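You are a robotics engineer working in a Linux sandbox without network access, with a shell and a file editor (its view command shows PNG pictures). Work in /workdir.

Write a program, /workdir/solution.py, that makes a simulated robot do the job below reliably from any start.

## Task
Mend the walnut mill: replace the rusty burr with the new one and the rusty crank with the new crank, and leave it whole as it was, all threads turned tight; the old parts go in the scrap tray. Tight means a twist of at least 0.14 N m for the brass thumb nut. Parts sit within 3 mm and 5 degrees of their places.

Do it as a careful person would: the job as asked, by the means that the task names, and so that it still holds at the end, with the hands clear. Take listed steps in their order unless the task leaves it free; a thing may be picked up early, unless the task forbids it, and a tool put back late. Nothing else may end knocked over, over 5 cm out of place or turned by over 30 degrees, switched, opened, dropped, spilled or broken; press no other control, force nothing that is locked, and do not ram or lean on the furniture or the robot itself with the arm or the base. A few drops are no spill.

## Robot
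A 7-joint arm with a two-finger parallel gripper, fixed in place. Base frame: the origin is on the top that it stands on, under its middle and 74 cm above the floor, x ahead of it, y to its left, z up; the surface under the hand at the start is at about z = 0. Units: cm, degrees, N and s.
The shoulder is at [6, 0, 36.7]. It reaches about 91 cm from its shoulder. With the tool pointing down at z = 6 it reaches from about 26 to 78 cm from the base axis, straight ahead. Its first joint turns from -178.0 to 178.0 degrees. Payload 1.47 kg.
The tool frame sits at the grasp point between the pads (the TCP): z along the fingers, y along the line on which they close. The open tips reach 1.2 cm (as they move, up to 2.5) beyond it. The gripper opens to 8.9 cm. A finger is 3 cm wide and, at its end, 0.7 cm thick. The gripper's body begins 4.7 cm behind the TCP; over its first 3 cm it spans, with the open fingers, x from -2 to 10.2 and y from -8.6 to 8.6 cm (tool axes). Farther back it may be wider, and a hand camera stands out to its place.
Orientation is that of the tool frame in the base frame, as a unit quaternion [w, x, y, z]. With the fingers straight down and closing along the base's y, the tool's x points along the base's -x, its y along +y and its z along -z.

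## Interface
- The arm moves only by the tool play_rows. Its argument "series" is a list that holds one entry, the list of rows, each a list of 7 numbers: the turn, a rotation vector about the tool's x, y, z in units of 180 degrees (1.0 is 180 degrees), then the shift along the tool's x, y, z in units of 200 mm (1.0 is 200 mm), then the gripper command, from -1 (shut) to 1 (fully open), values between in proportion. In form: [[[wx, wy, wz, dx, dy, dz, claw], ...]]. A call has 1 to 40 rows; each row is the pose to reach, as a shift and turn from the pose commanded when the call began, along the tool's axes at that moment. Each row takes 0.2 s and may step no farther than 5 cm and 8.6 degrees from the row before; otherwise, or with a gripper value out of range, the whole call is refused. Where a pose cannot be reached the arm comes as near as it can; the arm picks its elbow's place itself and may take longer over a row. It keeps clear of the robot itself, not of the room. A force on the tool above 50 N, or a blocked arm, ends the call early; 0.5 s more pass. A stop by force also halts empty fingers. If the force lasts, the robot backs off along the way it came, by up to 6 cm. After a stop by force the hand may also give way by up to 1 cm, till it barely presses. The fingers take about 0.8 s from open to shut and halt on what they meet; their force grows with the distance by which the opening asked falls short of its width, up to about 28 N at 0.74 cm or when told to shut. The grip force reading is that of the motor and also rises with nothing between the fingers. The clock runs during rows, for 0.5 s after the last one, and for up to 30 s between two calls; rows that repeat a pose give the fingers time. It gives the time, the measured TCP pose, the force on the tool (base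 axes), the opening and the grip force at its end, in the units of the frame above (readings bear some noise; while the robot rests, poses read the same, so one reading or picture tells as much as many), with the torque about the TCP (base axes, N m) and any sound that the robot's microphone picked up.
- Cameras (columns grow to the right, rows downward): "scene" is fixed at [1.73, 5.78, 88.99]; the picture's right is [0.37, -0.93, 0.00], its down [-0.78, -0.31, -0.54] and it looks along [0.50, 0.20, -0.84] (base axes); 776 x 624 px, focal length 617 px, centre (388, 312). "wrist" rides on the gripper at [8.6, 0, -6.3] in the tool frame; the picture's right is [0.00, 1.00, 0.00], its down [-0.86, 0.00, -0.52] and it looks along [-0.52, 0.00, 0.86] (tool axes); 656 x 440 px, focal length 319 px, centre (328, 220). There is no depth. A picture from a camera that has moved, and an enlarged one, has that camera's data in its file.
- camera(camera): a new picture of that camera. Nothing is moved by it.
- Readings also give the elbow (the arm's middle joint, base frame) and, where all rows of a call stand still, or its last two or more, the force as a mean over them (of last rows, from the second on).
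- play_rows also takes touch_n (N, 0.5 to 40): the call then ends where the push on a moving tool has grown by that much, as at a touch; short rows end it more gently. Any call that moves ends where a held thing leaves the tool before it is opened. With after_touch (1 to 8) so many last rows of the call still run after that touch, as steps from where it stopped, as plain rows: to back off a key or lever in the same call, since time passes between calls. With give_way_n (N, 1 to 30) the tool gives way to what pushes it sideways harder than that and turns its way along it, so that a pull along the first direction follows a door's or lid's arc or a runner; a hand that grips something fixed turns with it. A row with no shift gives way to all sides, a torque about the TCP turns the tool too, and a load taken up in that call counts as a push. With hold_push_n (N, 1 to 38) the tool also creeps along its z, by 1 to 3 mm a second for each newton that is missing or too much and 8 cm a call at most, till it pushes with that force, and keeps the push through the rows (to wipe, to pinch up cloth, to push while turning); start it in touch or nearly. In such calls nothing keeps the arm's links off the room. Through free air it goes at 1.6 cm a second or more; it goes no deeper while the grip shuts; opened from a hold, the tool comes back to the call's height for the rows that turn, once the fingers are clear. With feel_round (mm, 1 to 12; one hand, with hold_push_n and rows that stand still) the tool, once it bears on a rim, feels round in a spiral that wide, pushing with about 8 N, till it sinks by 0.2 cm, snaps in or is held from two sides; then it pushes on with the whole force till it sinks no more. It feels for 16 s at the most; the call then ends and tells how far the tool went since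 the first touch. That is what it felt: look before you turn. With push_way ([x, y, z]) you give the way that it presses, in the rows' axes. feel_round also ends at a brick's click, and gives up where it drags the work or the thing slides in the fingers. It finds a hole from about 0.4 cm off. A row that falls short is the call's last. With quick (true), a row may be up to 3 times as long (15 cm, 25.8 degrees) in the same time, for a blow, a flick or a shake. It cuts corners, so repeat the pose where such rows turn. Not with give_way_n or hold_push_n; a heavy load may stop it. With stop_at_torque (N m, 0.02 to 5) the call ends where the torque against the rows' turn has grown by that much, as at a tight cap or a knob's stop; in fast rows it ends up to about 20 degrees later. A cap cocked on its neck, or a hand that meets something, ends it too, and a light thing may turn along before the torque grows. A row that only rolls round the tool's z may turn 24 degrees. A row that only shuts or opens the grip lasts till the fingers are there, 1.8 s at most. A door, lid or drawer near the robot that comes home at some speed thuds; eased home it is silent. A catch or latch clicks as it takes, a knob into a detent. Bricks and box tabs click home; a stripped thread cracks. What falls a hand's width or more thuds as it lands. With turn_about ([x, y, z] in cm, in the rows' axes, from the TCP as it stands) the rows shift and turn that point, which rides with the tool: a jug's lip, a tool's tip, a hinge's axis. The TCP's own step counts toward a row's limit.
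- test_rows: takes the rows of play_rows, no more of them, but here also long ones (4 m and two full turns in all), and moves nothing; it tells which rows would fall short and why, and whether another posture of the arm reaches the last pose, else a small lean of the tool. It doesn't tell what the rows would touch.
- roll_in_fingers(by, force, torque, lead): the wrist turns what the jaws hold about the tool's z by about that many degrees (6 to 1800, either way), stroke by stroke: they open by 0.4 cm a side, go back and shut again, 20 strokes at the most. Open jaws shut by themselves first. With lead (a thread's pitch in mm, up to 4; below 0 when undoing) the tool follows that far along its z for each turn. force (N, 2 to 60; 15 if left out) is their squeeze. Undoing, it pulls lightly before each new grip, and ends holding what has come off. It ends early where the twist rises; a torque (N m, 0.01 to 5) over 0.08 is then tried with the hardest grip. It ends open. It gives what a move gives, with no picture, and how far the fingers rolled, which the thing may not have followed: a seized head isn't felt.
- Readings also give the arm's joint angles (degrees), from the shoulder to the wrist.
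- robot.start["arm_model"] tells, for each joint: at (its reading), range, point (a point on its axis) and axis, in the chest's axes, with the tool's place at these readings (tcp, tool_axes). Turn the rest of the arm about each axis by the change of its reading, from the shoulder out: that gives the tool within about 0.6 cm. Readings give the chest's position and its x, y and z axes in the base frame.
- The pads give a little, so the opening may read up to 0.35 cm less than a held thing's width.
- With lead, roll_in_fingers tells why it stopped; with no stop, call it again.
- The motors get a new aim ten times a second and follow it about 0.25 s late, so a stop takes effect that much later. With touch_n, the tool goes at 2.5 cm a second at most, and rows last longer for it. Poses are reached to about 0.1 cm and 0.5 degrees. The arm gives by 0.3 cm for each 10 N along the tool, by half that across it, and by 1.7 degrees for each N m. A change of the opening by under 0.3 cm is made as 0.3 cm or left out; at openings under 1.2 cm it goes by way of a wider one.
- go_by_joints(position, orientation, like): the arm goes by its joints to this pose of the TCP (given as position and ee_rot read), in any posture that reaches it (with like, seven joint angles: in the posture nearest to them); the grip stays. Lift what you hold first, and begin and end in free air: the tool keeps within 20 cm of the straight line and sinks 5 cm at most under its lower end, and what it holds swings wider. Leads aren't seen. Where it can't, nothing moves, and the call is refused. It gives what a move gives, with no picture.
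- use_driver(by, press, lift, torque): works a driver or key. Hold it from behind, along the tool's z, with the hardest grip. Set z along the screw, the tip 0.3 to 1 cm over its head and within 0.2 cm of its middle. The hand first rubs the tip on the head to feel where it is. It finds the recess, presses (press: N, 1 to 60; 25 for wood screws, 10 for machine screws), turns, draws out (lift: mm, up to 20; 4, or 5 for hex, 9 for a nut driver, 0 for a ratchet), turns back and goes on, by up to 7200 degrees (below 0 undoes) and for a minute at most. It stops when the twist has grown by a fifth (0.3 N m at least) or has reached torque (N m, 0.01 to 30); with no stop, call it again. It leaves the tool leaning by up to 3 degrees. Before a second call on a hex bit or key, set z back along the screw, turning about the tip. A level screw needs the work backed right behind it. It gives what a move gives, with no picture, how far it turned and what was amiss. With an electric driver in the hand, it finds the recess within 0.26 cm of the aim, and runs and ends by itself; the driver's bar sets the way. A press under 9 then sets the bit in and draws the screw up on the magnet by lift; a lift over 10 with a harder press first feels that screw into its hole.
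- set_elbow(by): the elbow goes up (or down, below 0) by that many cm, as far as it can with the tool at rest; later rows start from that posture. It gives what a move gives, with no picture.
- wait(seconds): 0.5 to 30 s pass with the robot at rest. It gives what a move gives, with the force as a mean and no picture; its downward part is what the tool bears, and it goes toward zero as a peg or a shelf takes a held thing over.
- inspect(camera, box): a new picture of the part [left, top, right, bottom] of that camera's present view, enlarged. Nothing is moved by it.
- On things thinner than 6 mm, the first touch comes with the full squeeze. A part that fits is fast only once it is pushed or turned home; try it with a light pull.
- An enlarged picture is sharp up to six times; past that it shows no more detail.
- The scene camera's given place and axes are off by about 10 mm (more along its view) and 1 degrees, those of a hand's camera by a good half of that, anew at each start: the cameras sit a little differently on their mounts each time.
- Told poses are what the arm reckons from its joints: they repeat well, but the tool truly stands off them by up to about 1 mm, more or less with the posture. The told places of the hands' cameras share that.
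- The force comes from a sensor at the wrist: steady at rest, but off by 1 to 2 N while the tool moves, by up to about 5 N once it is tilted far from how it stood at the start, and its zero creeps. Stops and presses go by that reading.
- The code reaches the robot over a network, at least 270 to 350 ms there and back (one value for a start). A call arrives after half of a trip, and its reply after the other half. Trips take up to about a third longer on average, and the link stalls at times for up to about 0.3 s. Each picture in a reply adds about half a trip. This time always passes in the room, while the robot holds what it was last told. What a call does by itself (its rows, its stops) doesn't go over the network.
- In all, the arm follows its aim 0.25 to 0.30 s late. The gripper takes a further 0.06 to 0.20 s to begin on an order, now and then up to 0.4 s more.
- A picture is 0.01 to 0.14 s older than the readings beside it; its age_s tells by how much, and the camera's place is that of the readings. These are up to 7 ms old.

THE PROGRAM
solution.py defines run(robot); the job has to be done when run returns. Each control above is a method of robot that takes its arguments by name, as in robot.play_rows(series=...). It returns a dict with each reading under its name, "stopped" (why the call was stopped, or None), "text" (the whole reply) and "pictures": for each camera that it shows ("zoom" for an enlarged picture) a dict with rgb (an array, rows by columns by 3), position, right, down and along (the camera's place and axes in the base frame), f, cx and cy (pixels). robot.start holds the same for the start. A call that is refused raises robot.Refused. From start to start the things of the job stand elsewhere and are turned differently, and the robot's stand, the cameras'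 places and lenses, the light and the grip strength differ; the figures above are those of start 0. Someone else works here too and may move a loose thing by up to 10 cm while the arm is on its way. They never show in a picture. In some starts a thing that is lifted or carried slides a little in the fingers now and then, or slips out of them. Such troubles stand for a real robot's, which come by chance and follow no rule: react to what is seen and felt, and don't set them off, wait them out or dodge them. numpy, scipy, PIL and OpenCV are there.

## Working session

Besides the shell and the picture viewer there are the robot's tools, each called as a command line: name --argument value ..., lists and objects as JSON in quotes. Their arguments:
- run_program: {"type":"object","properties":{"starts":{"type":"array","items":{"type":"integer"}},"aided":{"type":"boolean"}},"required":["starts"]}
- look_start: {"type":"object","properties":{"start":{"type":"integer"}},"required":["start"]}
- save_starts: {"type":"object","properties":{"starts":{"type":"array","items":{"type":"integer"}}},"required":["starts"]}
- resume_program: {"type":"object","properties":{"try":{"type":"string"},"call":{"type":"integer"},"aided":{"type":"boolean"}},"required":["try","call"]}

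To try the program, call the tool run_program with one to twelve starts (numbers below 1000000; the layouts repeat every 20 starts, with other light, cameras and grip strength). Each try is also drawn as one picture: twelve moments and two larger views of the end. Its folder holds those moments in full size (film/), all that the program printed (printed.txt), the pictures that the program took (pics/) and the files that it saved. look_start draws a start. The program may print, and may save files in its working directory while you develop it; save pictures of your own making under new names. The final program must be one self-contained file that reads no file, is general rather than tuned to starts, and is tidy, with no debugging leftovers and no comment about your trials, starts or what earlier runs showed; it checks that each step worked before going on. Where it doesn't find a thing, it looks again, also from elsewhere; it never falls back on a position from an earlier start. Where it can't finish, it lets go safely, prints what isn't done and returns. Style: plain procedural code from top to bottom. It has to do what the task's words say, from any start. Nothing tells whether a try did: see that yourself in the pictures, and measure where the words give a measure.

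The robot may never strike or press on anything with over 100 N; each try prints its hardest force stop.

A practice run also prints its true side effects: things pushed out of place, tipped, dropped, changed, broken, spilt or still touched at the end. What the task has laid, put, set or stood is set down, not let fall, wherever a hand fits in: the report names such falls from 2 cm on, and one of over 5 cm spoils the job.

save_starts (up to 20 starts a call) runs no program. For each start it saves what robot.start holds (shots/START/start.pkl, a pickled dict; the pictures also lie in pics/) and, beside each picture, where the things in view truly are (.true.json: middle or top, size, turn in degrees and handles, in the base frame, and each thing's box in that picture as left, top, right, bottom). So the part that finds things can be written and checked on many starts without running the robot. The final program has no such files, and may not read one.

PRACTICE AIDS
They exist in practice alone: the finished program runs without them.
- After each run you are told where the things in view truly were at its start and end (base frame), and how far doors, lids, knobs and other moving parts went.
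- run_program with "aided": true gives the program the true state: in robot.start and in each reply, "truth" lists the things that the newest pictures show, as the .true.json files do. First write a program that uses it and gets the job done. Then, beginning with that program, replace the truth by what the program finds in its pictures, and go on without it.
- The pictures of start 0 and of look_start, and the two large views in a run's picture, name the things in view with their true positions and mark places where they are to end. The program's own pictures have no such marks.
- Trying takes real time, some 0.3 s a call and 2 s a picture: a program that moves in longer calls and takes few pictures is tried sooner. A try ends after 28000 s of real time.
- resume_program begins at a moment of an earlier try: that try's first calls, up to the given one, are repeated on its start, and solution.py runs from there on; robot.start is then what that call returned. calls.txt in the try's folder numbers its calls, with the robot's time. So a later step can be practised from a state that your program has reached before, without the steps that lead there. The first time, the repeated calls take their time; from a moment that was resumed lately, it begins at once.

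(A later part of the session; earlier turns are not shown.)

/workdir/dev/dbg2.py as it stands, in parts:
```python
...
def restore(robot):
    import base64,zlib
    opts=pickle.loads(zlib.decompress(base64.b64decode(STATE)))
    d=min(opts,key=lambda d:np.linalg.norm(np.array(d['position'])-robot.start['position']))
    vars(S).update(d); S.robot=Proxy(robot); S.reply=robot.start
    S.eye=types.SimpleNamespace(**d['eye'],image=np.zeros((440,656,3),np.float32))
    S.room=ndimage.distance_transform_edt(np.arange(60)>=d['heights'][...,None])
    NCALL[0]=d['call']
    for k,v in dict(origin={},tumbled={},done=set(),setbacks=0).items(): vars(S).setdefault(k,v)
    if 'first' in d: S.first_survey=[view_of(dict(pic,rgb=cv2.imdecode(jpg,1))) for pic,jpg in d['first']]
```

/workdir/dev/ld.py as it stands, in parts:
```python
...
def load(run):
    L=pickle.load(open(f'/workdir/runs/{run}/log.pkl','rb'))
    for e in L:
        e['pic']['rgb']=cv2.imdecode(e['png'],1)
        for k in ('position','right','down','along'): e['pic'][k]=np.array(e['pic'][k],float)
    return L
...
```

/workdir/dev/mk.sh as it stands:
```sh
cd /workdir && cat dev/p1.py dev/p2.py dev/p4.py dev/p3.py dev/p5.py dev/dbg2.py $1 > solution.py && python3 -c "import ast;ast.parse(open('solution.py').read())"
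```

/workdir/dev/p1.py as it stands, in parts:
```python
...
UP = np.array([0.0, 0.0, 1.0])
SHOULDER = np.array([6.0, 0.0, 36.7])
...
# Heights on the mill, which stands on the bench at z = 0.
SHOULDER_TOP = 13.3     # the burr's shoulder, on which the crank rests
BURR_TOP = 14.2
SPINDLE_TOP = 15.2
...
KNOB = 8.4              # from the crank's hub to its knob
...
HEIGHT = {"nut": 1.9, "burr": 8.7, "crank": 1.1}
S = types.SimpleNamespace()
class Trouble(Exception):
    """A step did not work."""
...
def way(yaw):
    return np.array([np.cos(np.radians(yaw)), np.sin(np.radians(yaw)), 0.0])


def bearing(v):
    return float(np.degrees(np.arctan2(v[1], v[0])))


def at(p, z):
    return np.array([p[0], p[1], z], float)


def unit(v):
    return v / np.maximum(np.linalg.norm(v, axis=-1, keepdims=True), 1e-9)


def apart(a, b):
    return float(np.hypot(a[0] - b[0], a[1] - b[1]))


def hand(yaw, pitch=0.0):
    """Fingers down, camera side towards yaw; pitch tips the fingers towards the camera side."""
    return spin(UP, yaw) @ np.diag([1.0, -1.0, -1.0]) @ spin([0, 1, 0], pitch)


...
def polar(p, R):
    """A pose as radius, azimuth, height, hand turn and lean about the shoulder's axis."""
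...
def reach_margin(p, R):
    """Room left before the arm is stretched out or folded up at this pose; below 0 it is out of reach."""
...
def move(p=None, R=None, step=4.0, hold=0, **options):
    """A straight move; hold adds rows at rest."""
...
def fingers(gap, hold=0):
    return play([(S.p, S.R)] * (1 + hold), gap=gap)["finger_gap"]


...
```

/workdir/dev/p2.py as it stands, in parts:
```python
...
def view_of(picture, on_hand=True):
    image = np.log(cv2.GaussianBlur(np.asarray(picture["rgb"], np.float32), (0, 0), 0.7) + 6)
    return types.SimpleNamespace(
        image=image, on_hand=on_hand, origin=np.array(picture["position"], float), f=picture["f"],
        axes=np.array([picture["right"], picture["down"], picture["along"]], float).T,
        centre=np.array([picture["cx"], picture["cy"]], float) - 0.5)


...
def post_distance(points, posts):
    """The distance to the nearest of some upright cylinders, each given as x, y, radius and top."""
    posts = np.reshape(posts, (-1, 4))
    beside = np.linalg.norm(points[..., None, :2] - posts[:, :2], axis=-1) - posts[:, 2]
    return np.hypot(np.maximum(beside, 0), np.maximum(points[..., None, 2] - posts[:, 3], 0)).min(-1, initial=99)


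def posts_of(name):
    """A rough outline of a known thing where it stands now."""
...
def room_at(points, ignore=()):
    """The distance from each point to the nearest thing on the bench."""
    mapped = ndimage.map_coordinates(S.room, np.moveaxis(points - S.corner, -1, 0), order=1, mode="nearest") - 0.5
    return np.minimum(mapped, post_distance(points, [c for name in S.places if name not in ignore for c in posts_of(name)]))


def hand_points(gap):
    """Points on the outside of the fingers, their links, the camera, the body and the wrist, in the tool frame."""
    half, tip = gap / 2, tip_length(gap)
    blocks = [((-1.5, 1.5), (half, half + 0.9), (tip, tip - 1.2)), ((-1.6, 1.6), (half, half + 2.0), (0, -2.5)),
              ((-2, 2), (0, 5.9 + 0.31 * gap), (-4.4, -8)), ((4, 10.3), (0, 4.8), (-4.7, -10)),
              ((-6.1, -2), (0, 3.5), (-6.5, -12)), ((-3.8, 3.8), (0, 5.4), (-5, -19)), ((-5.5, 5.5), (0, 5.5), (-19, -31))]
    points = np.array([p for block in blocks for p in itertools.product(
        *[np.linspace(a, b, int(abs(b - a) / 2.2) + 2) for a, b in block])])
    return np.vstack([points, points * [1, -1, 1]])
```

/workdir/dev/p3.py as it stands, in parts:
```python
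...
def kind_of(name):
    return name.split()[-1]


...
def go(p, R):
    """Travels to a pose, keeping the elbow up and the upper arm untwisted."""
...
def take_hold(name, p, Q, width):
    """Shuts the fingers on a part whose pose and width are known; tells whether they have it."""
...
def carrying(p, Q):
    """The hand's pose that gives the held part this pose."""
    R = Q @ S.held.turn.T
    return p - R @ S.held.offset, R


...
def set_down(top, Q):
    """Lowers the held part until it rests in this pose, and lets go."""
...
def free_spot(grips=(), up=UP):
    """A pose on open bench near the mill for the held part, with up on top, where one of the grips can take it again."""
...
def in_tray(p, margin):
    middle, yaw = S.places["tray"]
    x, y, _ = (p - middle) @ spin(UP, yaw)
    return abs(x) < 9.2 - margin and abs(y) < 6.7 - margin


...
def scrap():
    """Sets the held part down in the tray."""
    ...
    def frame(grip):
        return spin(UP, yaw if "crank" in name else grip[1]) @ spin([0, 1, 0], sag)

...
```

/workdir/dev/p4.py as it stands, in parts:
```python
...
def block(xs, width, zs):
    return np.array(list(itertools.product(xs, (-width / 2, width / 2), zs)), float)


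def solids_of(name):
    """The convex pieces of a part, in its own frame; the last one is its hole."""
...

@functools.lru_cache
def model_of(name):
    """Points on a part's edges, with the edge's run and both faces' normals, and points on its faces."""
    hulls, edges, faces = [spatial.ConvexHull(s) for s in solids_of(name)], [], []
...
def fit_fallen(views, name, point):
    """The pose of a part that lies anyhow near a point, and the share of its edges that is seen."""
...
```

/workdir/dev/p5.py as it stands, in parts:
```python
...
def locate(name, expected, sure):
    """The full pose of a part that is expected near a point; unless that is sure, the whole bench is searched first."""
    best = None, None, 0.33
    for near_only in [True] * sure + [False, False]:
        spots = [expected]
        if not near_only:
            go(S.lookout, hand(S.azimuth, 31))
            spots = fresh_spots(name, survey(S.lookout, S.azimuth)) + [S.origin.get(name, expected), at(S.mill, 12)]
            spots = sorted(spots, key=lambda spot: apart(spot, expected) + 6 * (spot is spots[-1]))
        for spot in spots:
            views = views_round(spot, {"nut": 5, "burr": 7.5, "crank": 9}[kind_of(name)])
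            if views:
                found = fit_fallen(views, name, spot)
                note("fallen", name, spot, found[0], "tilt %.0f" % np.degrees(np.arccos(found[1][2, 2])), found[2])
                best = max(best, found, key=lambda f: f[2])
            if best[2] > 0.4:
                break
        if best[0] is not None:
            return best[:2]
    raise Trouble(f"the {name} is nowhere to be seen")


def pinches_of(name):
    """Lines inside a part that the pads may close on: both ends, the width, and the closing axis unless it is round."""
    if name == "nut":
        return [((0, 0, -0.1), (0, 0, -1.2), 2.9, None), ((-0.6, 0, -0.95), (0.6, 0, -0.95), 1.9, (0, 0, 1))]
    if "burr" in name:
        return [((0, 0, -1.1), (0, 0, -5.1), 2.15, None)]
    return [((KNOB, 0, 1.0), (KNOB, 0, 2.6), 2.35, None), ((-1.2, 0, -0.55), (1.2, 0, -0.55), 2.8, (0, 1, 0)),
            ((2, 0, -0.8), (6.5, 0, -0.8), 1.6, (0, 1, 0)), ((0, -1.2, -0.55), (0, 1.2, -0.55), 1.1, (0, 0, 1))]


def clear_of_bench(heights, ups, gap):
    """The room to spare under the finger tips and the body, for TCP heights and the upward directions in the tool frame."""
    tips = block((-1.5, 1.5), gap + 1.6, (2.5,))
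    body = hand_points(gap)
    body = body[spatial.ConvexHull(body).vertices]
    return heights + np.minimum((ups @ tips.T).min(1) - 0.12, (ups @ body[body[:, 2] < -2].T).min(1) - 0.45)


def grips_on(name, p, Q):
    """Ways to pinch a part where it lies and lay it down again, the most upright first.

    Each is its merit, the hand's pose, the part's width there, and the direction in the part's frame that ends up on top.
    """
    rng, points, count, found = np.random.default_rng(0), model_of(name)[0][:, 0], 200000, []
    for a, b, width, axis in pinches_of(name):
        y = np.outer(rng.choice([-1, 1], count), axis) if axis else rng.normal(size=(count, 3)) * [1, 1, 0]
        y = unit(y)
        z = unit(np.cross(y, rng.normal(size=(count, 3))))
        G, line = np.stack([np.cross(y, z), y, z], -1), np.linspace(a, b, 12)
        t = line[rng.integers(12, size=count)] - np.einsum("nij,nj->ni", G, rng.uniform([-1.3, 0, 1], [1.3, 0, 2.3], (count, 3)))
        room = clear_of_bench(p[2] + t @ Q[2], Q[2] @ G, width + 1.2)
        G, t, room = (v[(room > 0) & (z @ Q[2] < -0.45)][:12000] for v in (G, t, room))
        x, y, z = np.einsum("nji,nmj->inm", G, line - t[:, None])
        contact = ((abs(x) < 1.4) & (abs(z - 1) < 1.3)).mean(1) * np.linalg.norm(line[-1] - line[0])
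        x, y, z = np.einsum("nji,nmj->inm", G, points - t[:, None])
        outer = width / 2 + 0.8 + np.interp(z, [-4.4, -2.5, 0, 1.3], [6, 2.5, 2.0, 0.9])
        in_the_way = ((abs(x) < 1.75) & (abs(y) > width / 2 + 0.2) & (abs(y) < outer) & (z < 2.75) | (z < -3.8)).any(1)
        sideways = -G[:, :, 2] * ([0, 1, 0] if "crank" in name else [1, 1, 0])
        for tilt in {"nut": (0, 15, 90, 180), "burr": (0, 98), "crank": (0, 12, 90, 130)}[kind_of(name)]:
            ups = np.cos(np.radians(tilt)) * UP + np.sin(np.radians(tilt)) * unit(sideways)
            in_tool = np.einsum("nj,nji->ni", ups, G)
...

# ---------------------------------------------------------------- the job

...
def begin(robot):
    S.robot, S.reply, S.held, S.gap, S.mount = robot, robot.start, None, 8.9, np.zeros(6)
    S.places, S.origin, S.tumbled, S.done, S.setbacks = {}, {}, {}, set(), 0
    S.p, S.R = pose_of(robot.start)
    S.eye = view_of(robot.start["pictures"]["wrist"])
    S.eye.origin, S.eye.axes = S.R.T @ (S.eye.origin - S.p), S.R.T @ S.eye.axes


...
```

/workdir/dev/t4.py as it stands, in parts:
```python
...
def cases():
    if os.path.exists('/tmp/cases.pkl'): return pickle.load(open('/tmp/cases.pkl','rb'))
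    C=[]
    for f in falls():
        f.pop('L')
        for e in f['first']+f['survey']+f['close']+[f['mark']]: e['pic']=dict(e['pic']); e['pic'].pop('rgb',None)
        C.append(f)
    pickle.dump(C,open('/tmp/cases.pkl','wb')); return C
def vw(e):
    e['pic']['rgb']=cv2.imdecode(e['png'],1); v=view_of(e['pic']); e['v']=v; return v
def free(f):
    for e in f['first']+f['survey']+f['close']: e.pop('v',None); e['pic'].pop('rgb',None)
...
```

View /workdir/runs/065_start223/film.png

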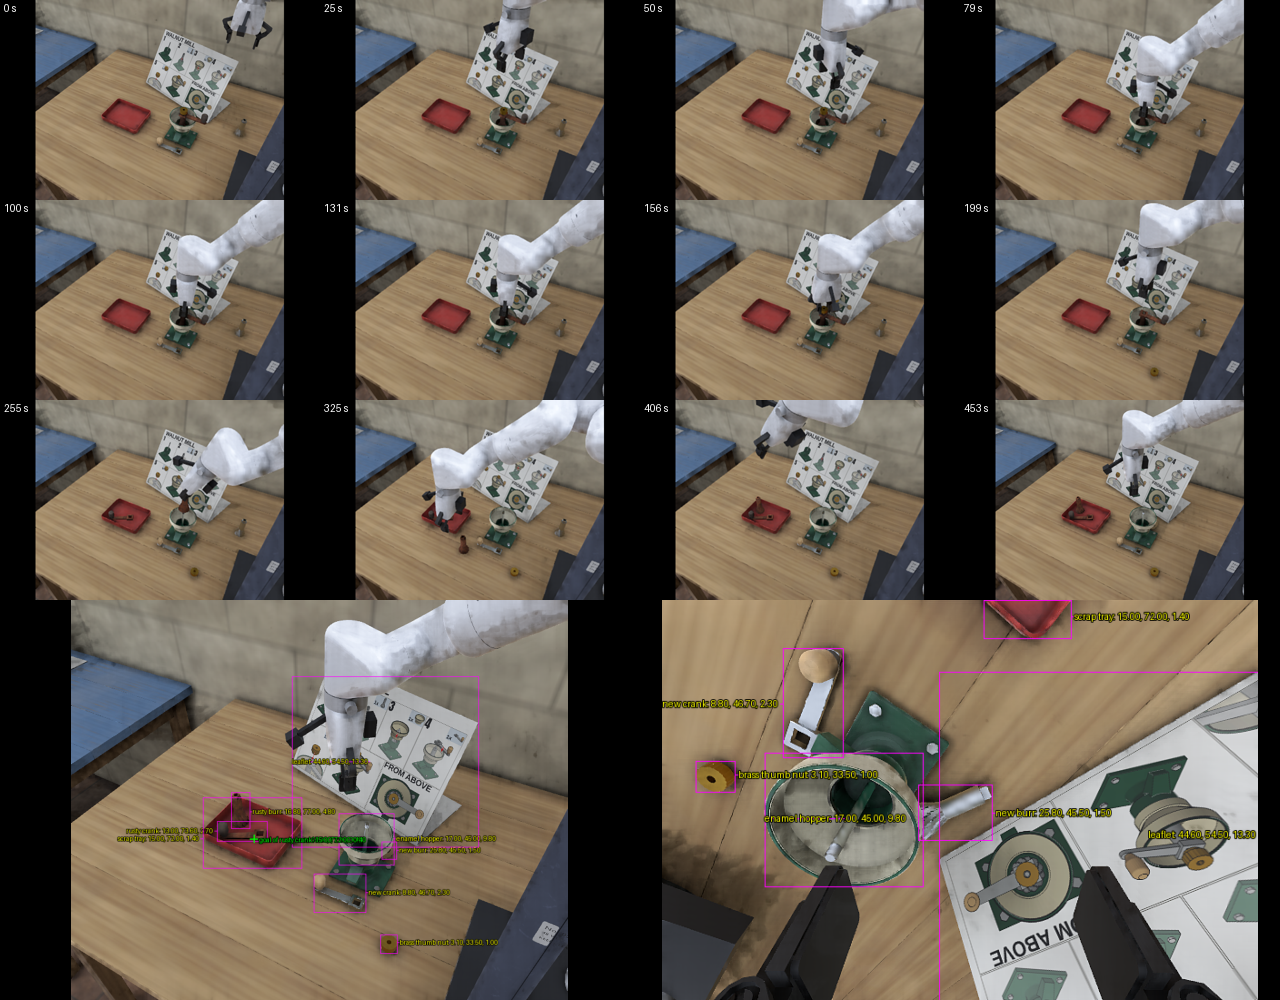

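```bash
cd /workdir; cp dev/p5.py dev/p5_v1.py; python3 - <<'E'
s=open('dev/p2.py').read()
s=s.replace('''def hand_points(gap):
''','''@functools.lru_cache
def hand_points(gap, spacing=2.2):
''').replace("int(abs(b - a) / 2.2) + 2","int(abs(b - a) / spacing) + 2")
open('dev/p2.py','w').write(s)

s=open('dev/p5.py').read()
a=s.index('def pinches_of'); b=s.index('# ---------------------------------------------------------------- the job')
new='''def pinches_of(name):
    """Lines inside a part that the pads may close on: both ends, the width, and the closing axis unless it is round."""
    if name == "nut":
        return [((0, 0, -0.1), (0, 0, -1.2), 2.9, None), ((-0.6, 0, -0.95), (0.6, 0, -0.95), 1.9, (0, 0, 1))]
    if "burr" in name:
        return [((0, 0, -1.1), (0, 0, -5.1), 2.15, None)]
    return [((KNOB, 0, 1.0), (KNOB, 0, 2.6), 2.35, None), ((-1.2, 0, -0.55), (1.2, 0, -0.55), 2.8, (0, 1, 0)),
            ((2, 0, -0.8), (6.5, 0, -0.8), 1.6, (0, 1, 0)), ((0, -1.2, -0.55), (0, 1.2, -0.55), 1.1, (0, 0, 1))]


def clear_of_bench(heights, ups, gap):
    """The room to spare under the finger tips and the body, for TCP heights and the upward directions in the tool frame."""
    tips = block((-1.5, 1.5), gap + 1.6, (2.5,))
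    body = hand_points(gap)
    body = body[spatial.ConvexHull(body).vertices]
    return heights + np.minimum((ups @ tips.T).min(1) - 0.12, (ups @ body[body[:, 2] < -2].T).min(1) - 0.45)


def in_the_way(x, y, z, gap):
    """Tells which points, in the tool frame, the hand would run into as it comes in along its fingers."""
    outer = gap / 2 + 0.3 + np.interp(z, [-4.4, -2.5, 0, 1.3], [6, 2.5, 2.0, 0.9])
    return (abs(x) < 1.75) & (abs(y) > gap / 2 - 0.25) & (abs(y) < outer) & (z < 2.75) | (z < -3.8)


def grips_on(name, p, Q, slack):
    """Ways to pinch a part where it lies and lay it down again, the most upright first.

    Each is its merit, the hand's pose, the part's width there, and the direction in the part's frame that ends up on top.
    """
    rng, points, count, found = np.random.default_rng(S.shifts), model_of(name)[0][:, 0], 200000, []
    for a, b, width, axis in pinches_of(name):
        y = unit(np.outer(rng.choice([-1, 1], count), axis) if axis else rng.normal(size=(count, 3)) * [1, 1, 0])
        z = unit(np.cross(y, rng.normal(size=(count, 3))))
        G, line = np.stack([np.cross(y, z), y, z], -1), np.linspace(a, b, 12)
        t = line[rng.integers(12, size=count)] - np.einsum("nij,nj->ni", G, rng.uniform([-1.3, 0, 1], [1.3, 0, 2.3], (count, 3)))
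        room = clear_of_bench(p[2] + t @ Q[2], Q[2] @ G, width + slack)
        keep = (room > 0) & (z @ Q[2] < -0.45)
        keep[keep] = room_by_mill(p + (t[keep, None] + finger_tips(width + slack) @ G[keep].transpose(0, 2, 1)) @ Q.T).min(1) > 0
        G, t, room = (v[keep][:12000] for v in (G, t, room))
        x, y, z = np.einsum("nji,nmj->inm", G, line - t[:, None])
        contact = ((abs(x) < 1.4) & (abs(z - 1) < 1.3)).mean(1) * np.linalg.norm(line[-1] - line[0])
        fits = (contact > 0.35) & ~in_the_way(*np.einsum("nji,nmj->inm", G, points - t[:, None]), width + slack).any(1)
        sideways = -G[:, :, 2] * ([0, 1, 0] if "crank" in name else [1, 1, 0])
        for tilt in {"nut": (0, 15, 30, 90, 105, 180), "burr": (0, 18, 98), "crank": (0, 15, 35, 90, 130)}[kind_of(name)]:
            ups = np.cos(np.radians(tilt)) * UP + np.sin(np.radians(tilt)) * unit(sideways)
            in_tool = np.einsum("nj,nji->ni", ups, G)
            spare = clear_of_bench((t * ups).sum(1) - (ups @ points.T).min(1), in_tool, width + slack)
            leans = 2 + G[:, :, 2] @ Q[2] + in_tool[:, 2]
            merit = np.minimum(contact, 1.5) + 3 * np.minimum(room, 0.25) + np.minimum(spare, 0.2) - 1.5 * leans - tilt / 30
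            good = np.flatnonzero(fits & (spare > -0.4) & (in_tool[:, 2] < -0.35))
            found += [(merit[i], p + Q @ t[i], Q @ G[i], width, ups[i]) for i in good[::len(good) // 1500 + 1]]
    return sorted(found, key=lambda grip: -grip[0])


def finger_tips(gap):
    return np.vstack([block((-1.5, 0, 1.5), gap + y, (2.45,)) for y in (0, 1.5)])


@functools.lru_cache
def mill_section():
    """The distance to the mill's spindle, burr, hopper and column, by height and radius in half millimetres."""
    outline = [(0, SPINDLE_TOP), (0.5, SPINDLE_TOP), (1.1, BURR_TOP), (1.1, 8.3), (2.5, 8.3), (5.0, 10.4), (5.0, RIM_TOP),
               (5.3, RIM_TOP), (5.3, 10.2), (3.2, 8.0), (3.2, 0), (0, 0)]
    solid = cv2.fillPoly(np.zeros((600, 400), np.uint8), [np.round(np.array(outline) * 20).astype(np.int32)], 1)
    return ndimage.distance_transform_edt(solid == 0) / 20


def room_by_mill(points):
    out = np.linalg.norm(points[..., :2] - S.mill[:2], axis=-1)
    return ndimage.map_coordinates(mill_section(), [20 * points[..., 2], 20 * out], order=1, mode="nearest")


def room_for(points):
    """As room_at, but with room in the hopper and under it."""
    return np.minimum.reduce([room_by_mill(points), post_distance(points, posts_of("mill")[2:]), room_at(points, ["mill"])]).min()


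def room_for_hand(p, R, gap):
    """The room round the hand at a pose and on its way in along the fingers; below 0 where the arm cannot get there."""
    if min(reach_margin(p, R), reach_margin(p - 4 * R[:, 2] + 4 * UP, R)) < 0.5:
        return -1
    tips = np.vstack([finger_tips(gap) - [0, 0, back] for back in range(5)])
    room = room_for(p + tips @ R.T)
    for spacing, room_of in [(1.0, lambda points: room_by_mill(points).min()), (2.2, room_for)]:
        body = hand_points(gap, spacing)
        body = np.vstack([body[body[:, 2] < 0.1], body[body[:, 2] < 0.1] - [0, 0, 4]])
        room = min(room, room_of(p + body @ R.T) - 0.3) if room > 0 else room
    return room


def best_grip_on(name, p, Q):
    """The best of the grips that leave room for the hand, with its opening; None where there is none."""
    best = -99, None
    for slack in (1.2, 0.7):
        for merit, tcp, R, width, up in grips_on(name, p, Q, slack):
            if merit < best[0]:
                break
            room = room_for_hand(tcp, R, width + slack)
            merit -= 2 * max(0.6 - room, 0) + 0.15 * max(4 - reach_margin(tcp, R), 0)
            if room > 0.05 and merit > best[0]:
                best = merit, (tcp, R, width, width + slack, up)
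        if best[1]:
            note("any grip", best[0], best[1][0], polar(*best[1][:2]), *best[1][2:])
            return best[1]


def reach_in(p, R, gap):
    """Brings the hand to a pose along its fingers; tells whether it got there."""
    S.gap = gap
    go(p - 4 * R[:, 2] + 4 * UP, R)
    move(p - 4 * R[:, 2], step=1.5)
    move(p, step=0.2, touch_n=3)
    return np.linalg.norm(S.p - p) < 0.45


def back_out():
    move(S.p - 4 * S.R[:, 2], step=1)
    move(S.p + 4 * UP, step=2)


def nudge(name, placed):
    """Pushes a part, given as points on it, towards open bench with the shut fingers; tells where to."""
    middle, best = placed.mean(0), (-99, None)
    for heading in map(way, range(0, 360, 15)):
        path = [room_for(placed + k * heading + 0.5 * UP) for k in range(5)]
        gain = min(room_at(placed + 5 * heading + 6 * UP).min(), 8) + 2 * min(min(path[1:]), 0.5)
        for back, yaw, pitch in itertools.product((2.8, 3.6, 4.6, 5.8, 7), range(0, 360, 20), (0, -15, 15, -30, 30, -45, 45)):
            merit, R = gain - 0.01 * abs(pitch) - 0.1 * back, hand(yaw, pitch)
            start = at(middle - back * heading, placed[:, 2].min() + 0.35 + 1.5 * abs(R[2, 0])) - 2.45 * R[:, 2]
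            if merit > best[0] and not in_the_way(*((placed - start) @ R).T, 0).any():
                if all(room_for_hand(start + k * heading, R, 0) > 0.15 for k in np.linspace(0, back + 2, 5)):
                    best = merit, (start, R, (back + 2) * heading)
    if best[1] is None or placed[:, 2].min() > 4:
        raise Trouble(f"the {name} lies where the hand cannot get at it")
    start, R, push = best[1]
    note("nudge", best[0], start, polar(start, R), push)
    if reach_in(start, R, 0):
        move(S.p + push, step=0.3, touch_n=6)
        move(S.p - 0.6 * unit(push))
    back_out()
    return middle + 4 * unit(push)


def shift(name, p, Q):
    """Takes a part as it lies and sets it on open bench, as near upright as the hand can turn it; tells where."""
    points = model_of(name)[0][:, 0]
    placed, grip = p + points @ Q.T, best_grip_on(name, p, Q)
    S.shifts += 1
    if grip is None:
        return nudge(name, placed)
    tcp, R, width, opening, up = grip
    if not reach_in(tcp, R, opening) or not take_hold(name, p, Q, width):
        back_out()
        return placed.mean(0)
    if placed[:, 2].min() > 4:
        move(S.p + (SPINDLE_TOP + 1.5 - placed[:, 2].min()) * UP, step=0.4)
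    else:
        nearest = np.linalg.norm(placed[:, :2] - S.mill[:2], axis=1).min()
        move(S.p + 2 * UP, step=0.4)
        move(S.p + max(6.5 - nearest, 0) * way(bearing(placed.mean(0) - S.mill)), step=0.5)
        move(at(S.p, max(S.p[2], 12)), step=1.5)
    top, Q = free_spot(up=up)
    set_down(top, Q)
    return top + Q @ points.mean(0)


def recover(name, expected):
    """Finds a part that got away and has it stand on open bench, or lie in the tray if it is scrap."""
    points, sure = model_of(name)[0][:, 0], False
    S.done.discard(name)
    for _ in range(10):
        S.places.pop(name, None)
        fingers(max(S.gap, S.reply["finger_gap"] + 1.4))
        move(S.p + 4 * UP, step=1.5)
        S.gap = 8.9
        p, Q = locate(name, expected, sure)
        placed = p + points @ Q.T
        expected, sure = placed.mean(0), True
        if name == "nut":
            S.done.add("nut off")
            if Q[2, 2] > 0.96 and apart(p, S.mill) < 0.5 and p[2] > SPINDLE_TOP:
                return S.done.discard("nut off")
        if "rusty" in name and placed[:, 2].min() < 1 and all(in_tray(q, 0.2) for q in placed):
            S.places[name], S.tumbled[name] = (p, 0), placed[::4] - p
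            return S.done.add(name)
        stands = Q[2, 2] > 0.997 and placed[:, 2].min() < 0.2
        in_the_open = room_at(placed).min() > 1.5 and 24 < apart(p, SHOULDER) < 66
        if stands and in_the_open and all(apart(p, tried) > 1 for tried in S.tried):
            S.places[name] = at(p, HEIGHT[kind_of(name)]), bearing(Q[:, 0])
            return S.tried.append(p)
        over_it = [other for other, (q, _) in S.places.items() if "crank" in other and q[2] > 12]
        if over_it and apart(expected, S.mill) < 5.5 and expected[2] > 7:
            recover(over_it[0], S.places[over_it[0]][0])
            continue
        try:
            expected = shift(name, p, Q)
        except Lost as lost:
            expected, sure = lost.place, False
    raise Trouble(f"could not get the {name} back")


'''
s=s[:a]+new+s[b:]
s=s.replace('''        if best[0] is not None:
            return best[:2]
''','''        if best[0] is not None:
            p, Q, _ = best
            lowest = p[2] + (np.vstack(solids_of(name)) @ Q[2]).min()
            return p - UP * lowest * (lowest < 0.25), Q
''')
s=s.replace('''    S.places, S.origin, S.tumbled, S.done, S.setbacks = {}, {}, {}, set(), 0
''','''    S.places, S.origin, S.tumbled, S.tried, S.done, S.setbacks, S.shifts = {}, {}, {}, [], set(), 0, 0
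''')
open('dev/p5.py','w').write(s)
s=open('dev/p1.py').read()
s=s.replace("SHOULDER_TOP = 13.3 ","RIM_TOP = 12.6          # of the hopper\nSHOULDER_TOP = 13.3 ")
open('dev/p1.py','w').write(s)
s=open('dev/dbg2.py').read()
s=s.replace("setbacks=0)","setbacks=0,shifts=0,tried=[])")
open('dev/dbg2.py','w').write(s)
E
cat > dev/t9.py <<'E'
from t4 import *
def note(*a): pass
for f in ('p3','p5'): exec(open(f'/workdir/dev/{f}.py').read())
def loadstate(run,call):
    D=pickle.load(open(f"/workdir/runs/{run}/states.pkl",'rb')); vars(S).update(D[call]); vars(S).setdefault('tumbled',{}); S.shifts=0
    S.room=ndimage.distance_transform_edt(np.arange(60)>=D['heights'][...,None])
def plan(tag,name,p,Q):
    global reach_in,back_out,note
    S.places.pop(name,None); t0=time.time()
    lowest = p[2] + (np.vstack(solids_of(name)) @ Q[2]).min(); p=p-UP*lowest*(lowest<0.25)
    print(tag,name,'t%.0f'%np.degrees(np.arccos(Q[2,2])),'d%.1f z%.1f'%(apart(p,S.mill),p[2]),end=' ')
    try:
        g=best_grip_on(name,p,Q)
        if g is None:
            reach_in=lambda *a:False; back_out=lambda:None; note=lambda *a:print(*a,end=' ')
            try: nudge(name,p+model_of(name)[0][:,0]@Q.T); print('%.0fs'%(time.time()-t0),flush=True)
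            finally: note=lambda *a:None
            return
        tcp,R,w,o,up=g
        S.held=types.SimpleNamespace(name=name,width=w,opening=o,offset=R.T@(p-tcp),turn=R.T@Q); S.p=tcp
        t1=time.time(); top,Q2=free_spot(up=up); p2,R2=carrying(top,Q2)
        print('w',w,'%.1f'%(o-w),'to %.0f'%np.degrees(np.arccos(up[2])),'pick',polar(tcp,R).round(0),'put',polar(p2,R2).round(0),'%.0f+%.0fs'%(t1-t0,time.time()-t1),flush=True)
    except Trouble as e: print(e,'%.0fs'%(time.time()-t0),flush=True)
def refit(run,call,name,spot):
    fn=f'/tmp/pose{run}_{call}.pkl'
    if not os.path.exists(fn):
        L=[e for e in load(run) if e['call']<=call and e['name']=='zoom'][-4:]; S.mount,S.wood=L[0]['mount'],L[0]['wood']
        pickle.dump(fit_fallen([view_of(e['pic']) for e in L],name,np.array(spot)),open(fn,'wb'))
    return pickle.load(open(fn,'rb'))[:2]
np.set_printoptions(precision=1,suppress=True,linewidth=200)
if __name__=='__main__':
  if 'new' in sys.argv:
    for run,call,name,spot in [('065_start223',216,'new burr',[26.45,46.54,1]),('065_start225',227,'nut',[47.87,28.89,1]),('065_start225',264,'nut',[37.08,31.46,1]),('065_start227',253,'nut',[53,33.9,1]),('059_start204',182,'new crank',[55.05,6.44,1.1]),('059_start204',211,'new crank',[46.5,9.1,1.4]),('065_start226',271,'new burr',[45.87,9.85,3.5]),('065_start226',298,'new burr',[38.1,2.72,1.63]),('065_start221',297,'new crank',[28.69,36.26,4.69])]:
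        p,Q=refit(run,call,name,spot); D=pickle.load(open(f"/workdir/runs/{run}/states.pkl",'rb')); loadstate(run,max(k for k in D if isinstance(k,int) and k<=call)); plan(run[-3:],name,p,Q)
  else:
   for i,f in enumerate(cases()):
    if not f['close'] or not any(a in f['part'] or a==str(i) for a in sys.argv[1:]): continue
    loadstate(f['run'],f['call']); name=f['part']; c=np.array(f['truth']['centre'])
    if name=='nut' and c[2]>5: S.places.pop('rusty crank',None)
    fn=f'/tmp/pose{i}.pkl'
    if not os.path.exists(fn): pickle.dump(fit_fallen([vw(e) for e in f['close']],name,c),open(fn,'wb'))
    p,Q,sh=pickle.load(open(fn,'rb')); free(f)
    plan('%d %s'%(i,f['run'][-3:]),name,p,Q)
E
cd dev; export OMP_NUM_THREADS=1; (timeout 560 python3 t9.py new > /tmp/a.txt 2>&1 &  timeout 560 python3 t9.py nut > /tmp/b.txt 2>&1; wait); cat /tmp/a.txt /tmp/b.txt
```

```text
Traceback (most recent call last):
  File "/workdir/dev/t9.py", line 34, in <module>
    p,Q=refit(run,call,name,spot); D=pickle.load(open(f"/workdir/runs/{run}/states.pkl",'rb')); loadstate(run,max(k for k in D if isinstance(k,int) and k<=call)); plan(run[-3:],name,p,Q)
        ~~~~~^^^^^^^^^^^^^^^^^^^^
  File "/workdir/dev/t9.py", line 27, in refit
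    L=[e for e in load(run) if e['call']<=call and e['name']=='zoom'][-4:]; S.mount,S.wood=L[0]['mount'],L[0]['wood']
                                                                                           ~^^^
IndexError: list index out of range
0 120 nut t179 d16.5 z0.0 w 2.9 1.2 to 105 pick [ 59.  41.   3. -16. -15. -50.] put [46. 43.  3.  4. -2. 22.] 1+1s
5 123 nut t2 d0.0 z17.0 w 2.9 1.2 to 0 pick [ 47.  76.  18. -27.   0.   1.] put [34. 95.  3. -5. -0. -1.] 1+1s
9 127 nut t1 d10.7 z1.9 w 2.9 1.2 to 0 pick [ 58.  35.   3.  53. -14.   9.] put [61. 42.  3. 32. -9. 14.] 1+1s
15 128 nut t89 d3.0 z10.0 w 2.9 1.2 to 90 pick [ 45.  -9.  12.  54.  10. -13.] put [ 40.  15.   3.  -0.  -0. -16.] 4+1s
21 131 nut t179 d20.5 z0.0 w 2.9 1.2 to 105 pick [ 45.  54.   3. 122.  43.  27.] put [48. 52.  3. 16. -7. 22.] 0+1s
27 134 nut t137 d3.1 z9.0 w 2.9 0.7 to 180 pick [ 47.  30.  11. 120.  13.   6.] put [ 44.  52.   3. -12.   6.  28.] 15+1s
32 136 nut t3 d9.8 z1.9 w 2.9 1.2 to 0 pick [ 50.  21.   3. -99.  23.  -3.] put [48. 11.  3.  7. -2. 21.] 1+1s
38 137 nut t139 d3.0 z9.0 w 2.9 0.7 to 105 pick [ 50. -13.  12. 102.  28.   2.] put [ 44.  15.   2. -27. -28. -55.] 10+1s
```

```bash
cd /workdir/dev; sed -i "s/e\['name'\]=='zoom'\]\[-4:\]/'views_round' in e['who'] and e['who'][-2]=='views_round'][-4:]/" t9.py; export OMP_NUM_THREADS=1; (timeout 560 python3 t9.py new > /tmp/a.txt 2>&1 &  timeout 560 python3 t9.py burr crank > /tmp/b.txt 2>&1; wait); cat /tmp/a.txt /tmp/b.txt
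```

```text
223 new burr t98 d11.7 z1.0 the new burr lies where the hand cannot get at it 41s
225 nut t180 d9.4 z0.0 w 2.9 1.2 to 105 pick [  51.   35.    3. -101.  -48.    9.] put [47. 45.  3. -0.  0. 27.] 1+1s
225 nut t180 d18.1 z0.0 w 2.9 1.2 to 105 pick [ 43.  45.   3.  33.  31. -48.] put [ 47.  45.   3. -12.   4.  18.] 0+2s
227 nut t1 d10.7 z1.9 w 2.9 1.2 to 0 pick [59. 37.  3. 52. -5.  4.] put [ 63.  42.   3. -15.   2.   7.] 2+1s
204 new crank t88 d17.8 z1.5 w 1.1 1.2 to 90 pick [ 52.   5.   3. 107.  -0.  -2.] put [ 46.   5.   3. 145.   0.   1.] 3+1s
204 new crank t89 d18.1 z1.5 w 2.35 1.2 to 35 pick [  41.   16.    3. -137.   -9.    8.] put [  35.   18.    5. -107.   41.  -11.] 1+1s
226 new burr t97 d7.6 z1.1 w 2.15 1.2 to 98 pick [ 43.  15.   3.  30.  35. -35.] put [ 49.  52.   3. 115.  44.  20.] 7+1s
226 new burr t97 d14.1 z1.0 w 2.15 1.2 to 18 pick [  34.    6.    3. -138.  -13.   24.] put [  25.   -6.    6. -110.   50.  -18.] 1+1s
221 new crank t158 d12.6 z0.7 w 2.35 1.2 to 130 pick [ 40.  62.   3. -90.   3.  14.] put [ 36.  73.   3. -81.  35. -14.] 7+1s
1 120 rusty crank t91 d20.4 z1.5 w 2.35 1.2 to 35 pick [ 41.  33.   3. 117.  18.  -2.] put [ 44.  39.   4.  28. -26.  33.] 3+1s
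2 120 new burr t2 d14.3 z8.8 w 2.15 1.2 to 0 pick [ 42.  15.   8. -44.   1.   1.] put [ 37.  18.   8. -47.  -1.  -0.] 1+1s
3 120 new burr t1 d14.6 z8.8 w 2.15 1.2 to 0 pick [  41.   16.    6. -137.    0.   -1.] put [ 37.  19.   6. -46.  -0.  -0.] 1+1s
4 120 new crank t91 d30.5 z1.4 w 2.35 1.2 to 15 pick [23. 29.  3. 22. -2. 13.] put [ 23.  37.   4.  56.  53. -34.] 1+1s
6 123 rusty crank t8 d0.1 z14.5 w 2.35 1.2 to 0 pick [37. 72. 16. 17.  2. -3.] put [ 31.  69.   4. 106.  -4.  -1.] 3+1s
7 123 new burr t98 d28.6 z1.0 w 2.15 1.2 to 98 pick [ 43.  43.   4. -36. -10. -40.] put [ 40. 100.   4. -12.  -8. -38.] 12+1s
8 123 new crank t90 d16.3 z1.4 w 1.1 1.2 to 90 pick [  55.   93.    3. -142.    0.   -0.] put [45. 98.  3. -8. -0. -1.] 2+1s
10 127 rusty crank t91 d19.7 z1.6 w 2.35 1.2 to 15 pick [ 30.  20.   3. -44.   8.   4.] put [  32.   17.    4. -106.  -65.   19.] 1+1s
11 127 rusty burr t97 d16.8 z1.1 w 2.15 1.2 to 18 pick [ 67.  28.   4. -33.  15.   3.] put [ 47.  48.   6.  50.  52. -44.] 0+1s
12 127 new burr t98 d32.2 z1.0 w 2.15 1.2 to 18 pick [37. 57.  4. 56. -8. 17.] put [ 38.  47.   6.  31.  33. -55.] 1+1s
13 127 new crank t1 d10.6 z1.1 w 2.35 1.2 to 0 pick [60. 11.  4. 55. -1. -1.] put [47.  4.  4. 42. -0.  0.] 1+1s
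14 127 new crank t2 d8.5 z1.2 w 2.35 1.2 to 0 pick [ 59.  21.   5. -62.  30.  15.] put [ 40.  18.   5. -77.  34.   8.] 3+1s
16 128 rusty burr t9 d2.3 z16.9 w 2.15 1.2 to 0 pick [41. -8. 16. -6. -7. -2.] put [35. 14.  8.  4.  1. -9.] 1+1s
17 128 new burr t0 d28.8 z8.7 w 2.15 1.2 to 0 pick [ 17. -10.   6.  13.  -4.  15.] put [ 37. -32.   6. -12.   3.  15.] 2+1s
18 128 new burr t7 d5.9 z8.9 w 2.15 1.2 to 0 pick [ 37.  -9.   8.   5.  -5. -30.] put [ 35.  13.   8.  14.   8. -32.] 2+1s
19 128 new crank t1 d16.6 z1.1 w 2.35 1.2 to 0 pick [ 31. -23.   4. -29.  -0.   1.] put [ 29. -25.   4. -27.  -0.  -0.] 1+1s
20 128 new crank t89 d29.3 z1.5 w 2.35 1.2 to 15 pick [ 29. -31.   3. -21.   6.  10.] put [ 28. -26.   4.  60.  55. -30.] 1+1s
22 131 rusty crank t92 d36.2 z1.4 w 2.35 1.2 to 35 pick [15. 32.  3. 96.  2. 16.] put [49. 59.  4. 98. 59. 19.] 4+1s
23 131 rusty burr t0 d14.5 z8.7 w 2.15 1.2 to 0 pick [ 46.  47.   7. 106.   0.  -0.] put [46. 51.  7.  8. -0.  0.] 1+1s
24 131 new burr t97 d25.5 z1.1 w 2.15 1.2 to 98 pick [ 40.  -3.   4.  47. -20. -17.] put [48. 48.  4. 21. -1.  4.] 4+1s
25 131 new crank t2 d24.3 z1.1 w 2.35 1.2 to 0 pick [ 22.  42.   5. -11.   2.   4.] put [22. 38.  4. 36. -3.  4.] 1+1s
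26 131 new crank t159 d18.5 z0.7 w 2.8 1.2 to 130 pick [  25.   28.    3. -109.   10.    5.] put [ 44.  50.   5.  10.   2. -12.] 2+1s
28 134 rusty burr t2 d0.3 z19.9 w 2.15 1.2 to 0 pick [ 48.  29.  18. -55.   0.   1.] put [44. 52.  7.  1.  0. -1.] 1+1s
29 134 new burr t97 d20.9 z1.1 w 2.15 1.2 to 0 pick [ 39.   7.   3.  48.  32. -29.] put [ 35.  46.   6.  27. -24.  48.] 1+1s
30 134 new crank t3 d28.5 z1.2 w 2.35 1.2 to 0 pick [27. 15.  5. -2.  1. -1.] put [27. 22.  4. 23. -1.  1.] 1+1s
31 134 new crank t71 d8.4 z1.9 w 2.35 1.2 to 35 pick [  38.   24.    4. -110.   -8.  -29.] put [50. 49.  5. 24. -2. 41.] 19+1s
33 136 rusty crank t77 d14.3 z1.9 w 2.35 1.2 to 0 pick [ 72.  30.   3. 104. -15.  -9.] put [ 56.   8.   4. -18. -19. -57.] 2+1s
34 136 rusty burr t97 d35.9 z1.4 w 2.15 1.2 to 98 pick [ 27.  65.   4.  46.  41. -11.] put [ 39.  15.   4.  24.  16. -36.] 5+1s
35 136 new burr t99 d40.0 z0.9 w 2.15 1.2 to 98 pick [ 79.  11.   4. -61. -10. -25.] put [ 40.  14.   4.  41.  14. -16.] 1+1s
36 136 new crank t2 d10.8 z1.2 w 2.35 1.2 to 0 pick [37. 23.  5. 94. -1. -0.] put [ 35.  23.   4. -27.  -1.  -1.] 1+1s
37 136 new crank t80 d8.8 z1.7 w 2.35 1.2 to 15 pick [ 42.  20.   3. -13.   5.   5.] put [ 42.   9.   4. -40. -38. -45.] 1+1s
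39 137 rusty burr t98 d21.6 z1.0 w 2.15 1.2 to 18 pick [  65.    1.    3. -105.  -13.    6.] put [ 41.  12.   9.   8. -10.  65.] 1+1s
40 137 new burr t2 d11.9 z8.8 w 2.15 1.2 to 0 pick [ 63. -14.   8.  36.  -0.   1.] put [62.  7.  8. -8. -0. -1.] 1+1s
41 137 new burr t97 d23.7 z1.2 w 2.15 1.2 to 98 pick [ 71. -16.   4. 158.  -4. -12.] put [ 49.   6.   4. -12.   2.  11.] 4+1s
42 137 new crank t92 d11.0 z1.5 w 2.35 1.2 to 90 pick [  39.  -13.    3. -150.   11.  -18.] put [ 38.  12.   3. -72.  22.  10.] 9+1s
```

```bash
cd /workdir/dev; cat > t10.py <<'E'
from t9 import *
run='065_start223'; p,Q=refit(run,216,'new burr',[26.45,46.54,1]); D=pickle.load(open(f"/workdir/runs/{run}/states.pkl",'rb')); loadstate(run,215)
H=D['heights']; c=S.corner.astype(int)
print('y\\x',*['%2d'%x for x in range(20,46)])
for y in range(60,30,-1): print('%3d'%y,*['%2d'%H[x-c[0],y-c[1]] for x in range(20,46)])
print(p,p+Q@[0,0,-8.7],S.places)
E
python3 t10.py
```

```text
y\x 20 21 22 23 24 25 26 27 28 29 30 31 32 33 34 35 36 37 38 39 40 41 42 43 44 45
 60  0  0  0  0  0  0  0  0  0  0  0  0  0  0  0  0  1  3  5  6  8 10 11 13 15 16
 59  0  0  0  0  0  0  0  0  0  0  0  0  0  0  0  0  2  4  5  7  9 10 12 13 15 17
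 58  0  0  0  0  0  0  0  0  0  0  0  0  0  0  0  0  2  4  6  7  9 11 12 14 16 17
 57  0  0  0  0  0  0  0  0  0  0  0  0  0  0  0  1  3  5  6  8 10 11 13 14 16 18
 56  0  0  0  0  0  0  0  0  0  0  0  0  0  0  0  2  3  5  7  8 10 12 13 15 17 18
 55  0  0  0  0  0  0  0  0  0  0  0  0  0  0  0  2  4  6  7  9 11 12 14 15 17 19
 54  0  0  0  0  0  0  0  0  0  0  0  0  0  0  0  3  4  6  8  9 11 13 14 16 18 19
 53  0  0  0  0  0  0  0  0  0  0  0  0  0  0  2  3  5  7  8 10 12 13 15 16 18 20
 52  0  0  0  0  0  0  0  0  0  0  0  0  0  0  2  4  5  7  9 10 12 14 15 17 19 20
 51  0  0  0  0  0  0  0  0  0  0  0  0  0  0  3  4  6  8  9 11 13 14 16 17 19 21
 50  0  0  0  0  0  0  0  0  0  0  0  0  0  1  3  5  6  8 10 11 13 15 16 18 20 21
 49  0  0  0  0  0  0  0  0  0  0  0  0  0  2  4  5  7  9 10 12 14 15 17 18 20 22
 48  0  0  0  0  0  0  0  0  0  0  0  0  0  2  4  6  7  9 11 12 14 16 17 19 21 22
 47  0  0  0  0  0  0  0  0  0  0  0  0  1  3  5  6  8 10 11 13 15 16 18 19 21 23
 46  0  0  0  0  0  0  0  0  0  0  0  0  2  3  5  7  8 10 12 13 15 17 18 20 22 23
 45  0  0  0  0  0  0  0  0  0  0  0  0  2  4  6  7  9 11 12 14 16 17 19 20 22 24
 44  0  0  0  0  0  0  0  0  0  0  0  1  3  4  6  8  9 11 13 14 16 18 19 21 23 24
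 43  0  0  0  0  0  0  0  0  0  0  0  2  3  5  7  8 10 12 13 15 17 18 20 21 23 25
 42  0  0  0  0  0  0  0  0  0  0  0  2  4  5  7  9 10 12 14 15 17 19 20 22 24 25
 41  0  0  0  0  0  0  0  0  0  0  0  3  4  6  8  9 11 13 14 16 18 19 21 22 24 26
 40  0  0  0  0  0  0  0  0  0  0  2  3  5  6  8 10 11 13 15 16 18 20 21 23 25 26
 39  0  0  0  0  0  0  0  0  0  0  2  4  5  7  9 10 12 14 15 17 19 20 22 23 25 27
 38  0  0  0  0  0  0  0  0  0  0  3  4  6  7  9 11 12 14 16 17 19 21 22 24 26 27
 37  0  0  0  0  0  0  0  0  0  0  3  5  6  8 10 11 13 15 16 18 20 21 23 24 26 27
 36  0  0  0  0  0  0  0  0  0  0  0  0  0  8 10 12 13 15 17 18 20 22 23 25 27 26
 35  0  0  0  0  0  0  0  0  0  0  0  0  0  0  0  0 14 16 17 19 21 22 24 25 27 26
 34  0  0  0  0  0  0  0  0  0  0  0  0  0  0  0  0  0  0  0  0 21 23 24 26 27 25
 33  0  0  0  0  0  0  0  0  0  0  0  0  0  0  0  0  0  0  0  0  0  0  0 26 26 24
 32  0  0  0  0  0  0  0  0  0  0  0  0  0  0  0  0  0  0  0  0  0  0  0  0  0  0
 31  0  0  0  0  0  0  0  0  0  0  0  0  0  0  0  0  0  0  0  0  0  0  0  0  0  0
[27.9 49.2  1. ] [23.5 41.8  2.2] {'mill': (array([17. , 45. , 16.3]), -89.41007856176034), 'tray': (array([15., 72.,  2.]), 90.0), 'new crank': (array([ 8.6, 42.6,  1.1]), 90.0), 'nut': (array([ 3.1, 33.4,  1.9]), 89.99999999999999), 'rusty crank': (array([15. , 70. ,  1.5]), 119.99999999999999), 'rusty burr': (array([16.7, 77.1,  9.1]), 75.0)}
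```

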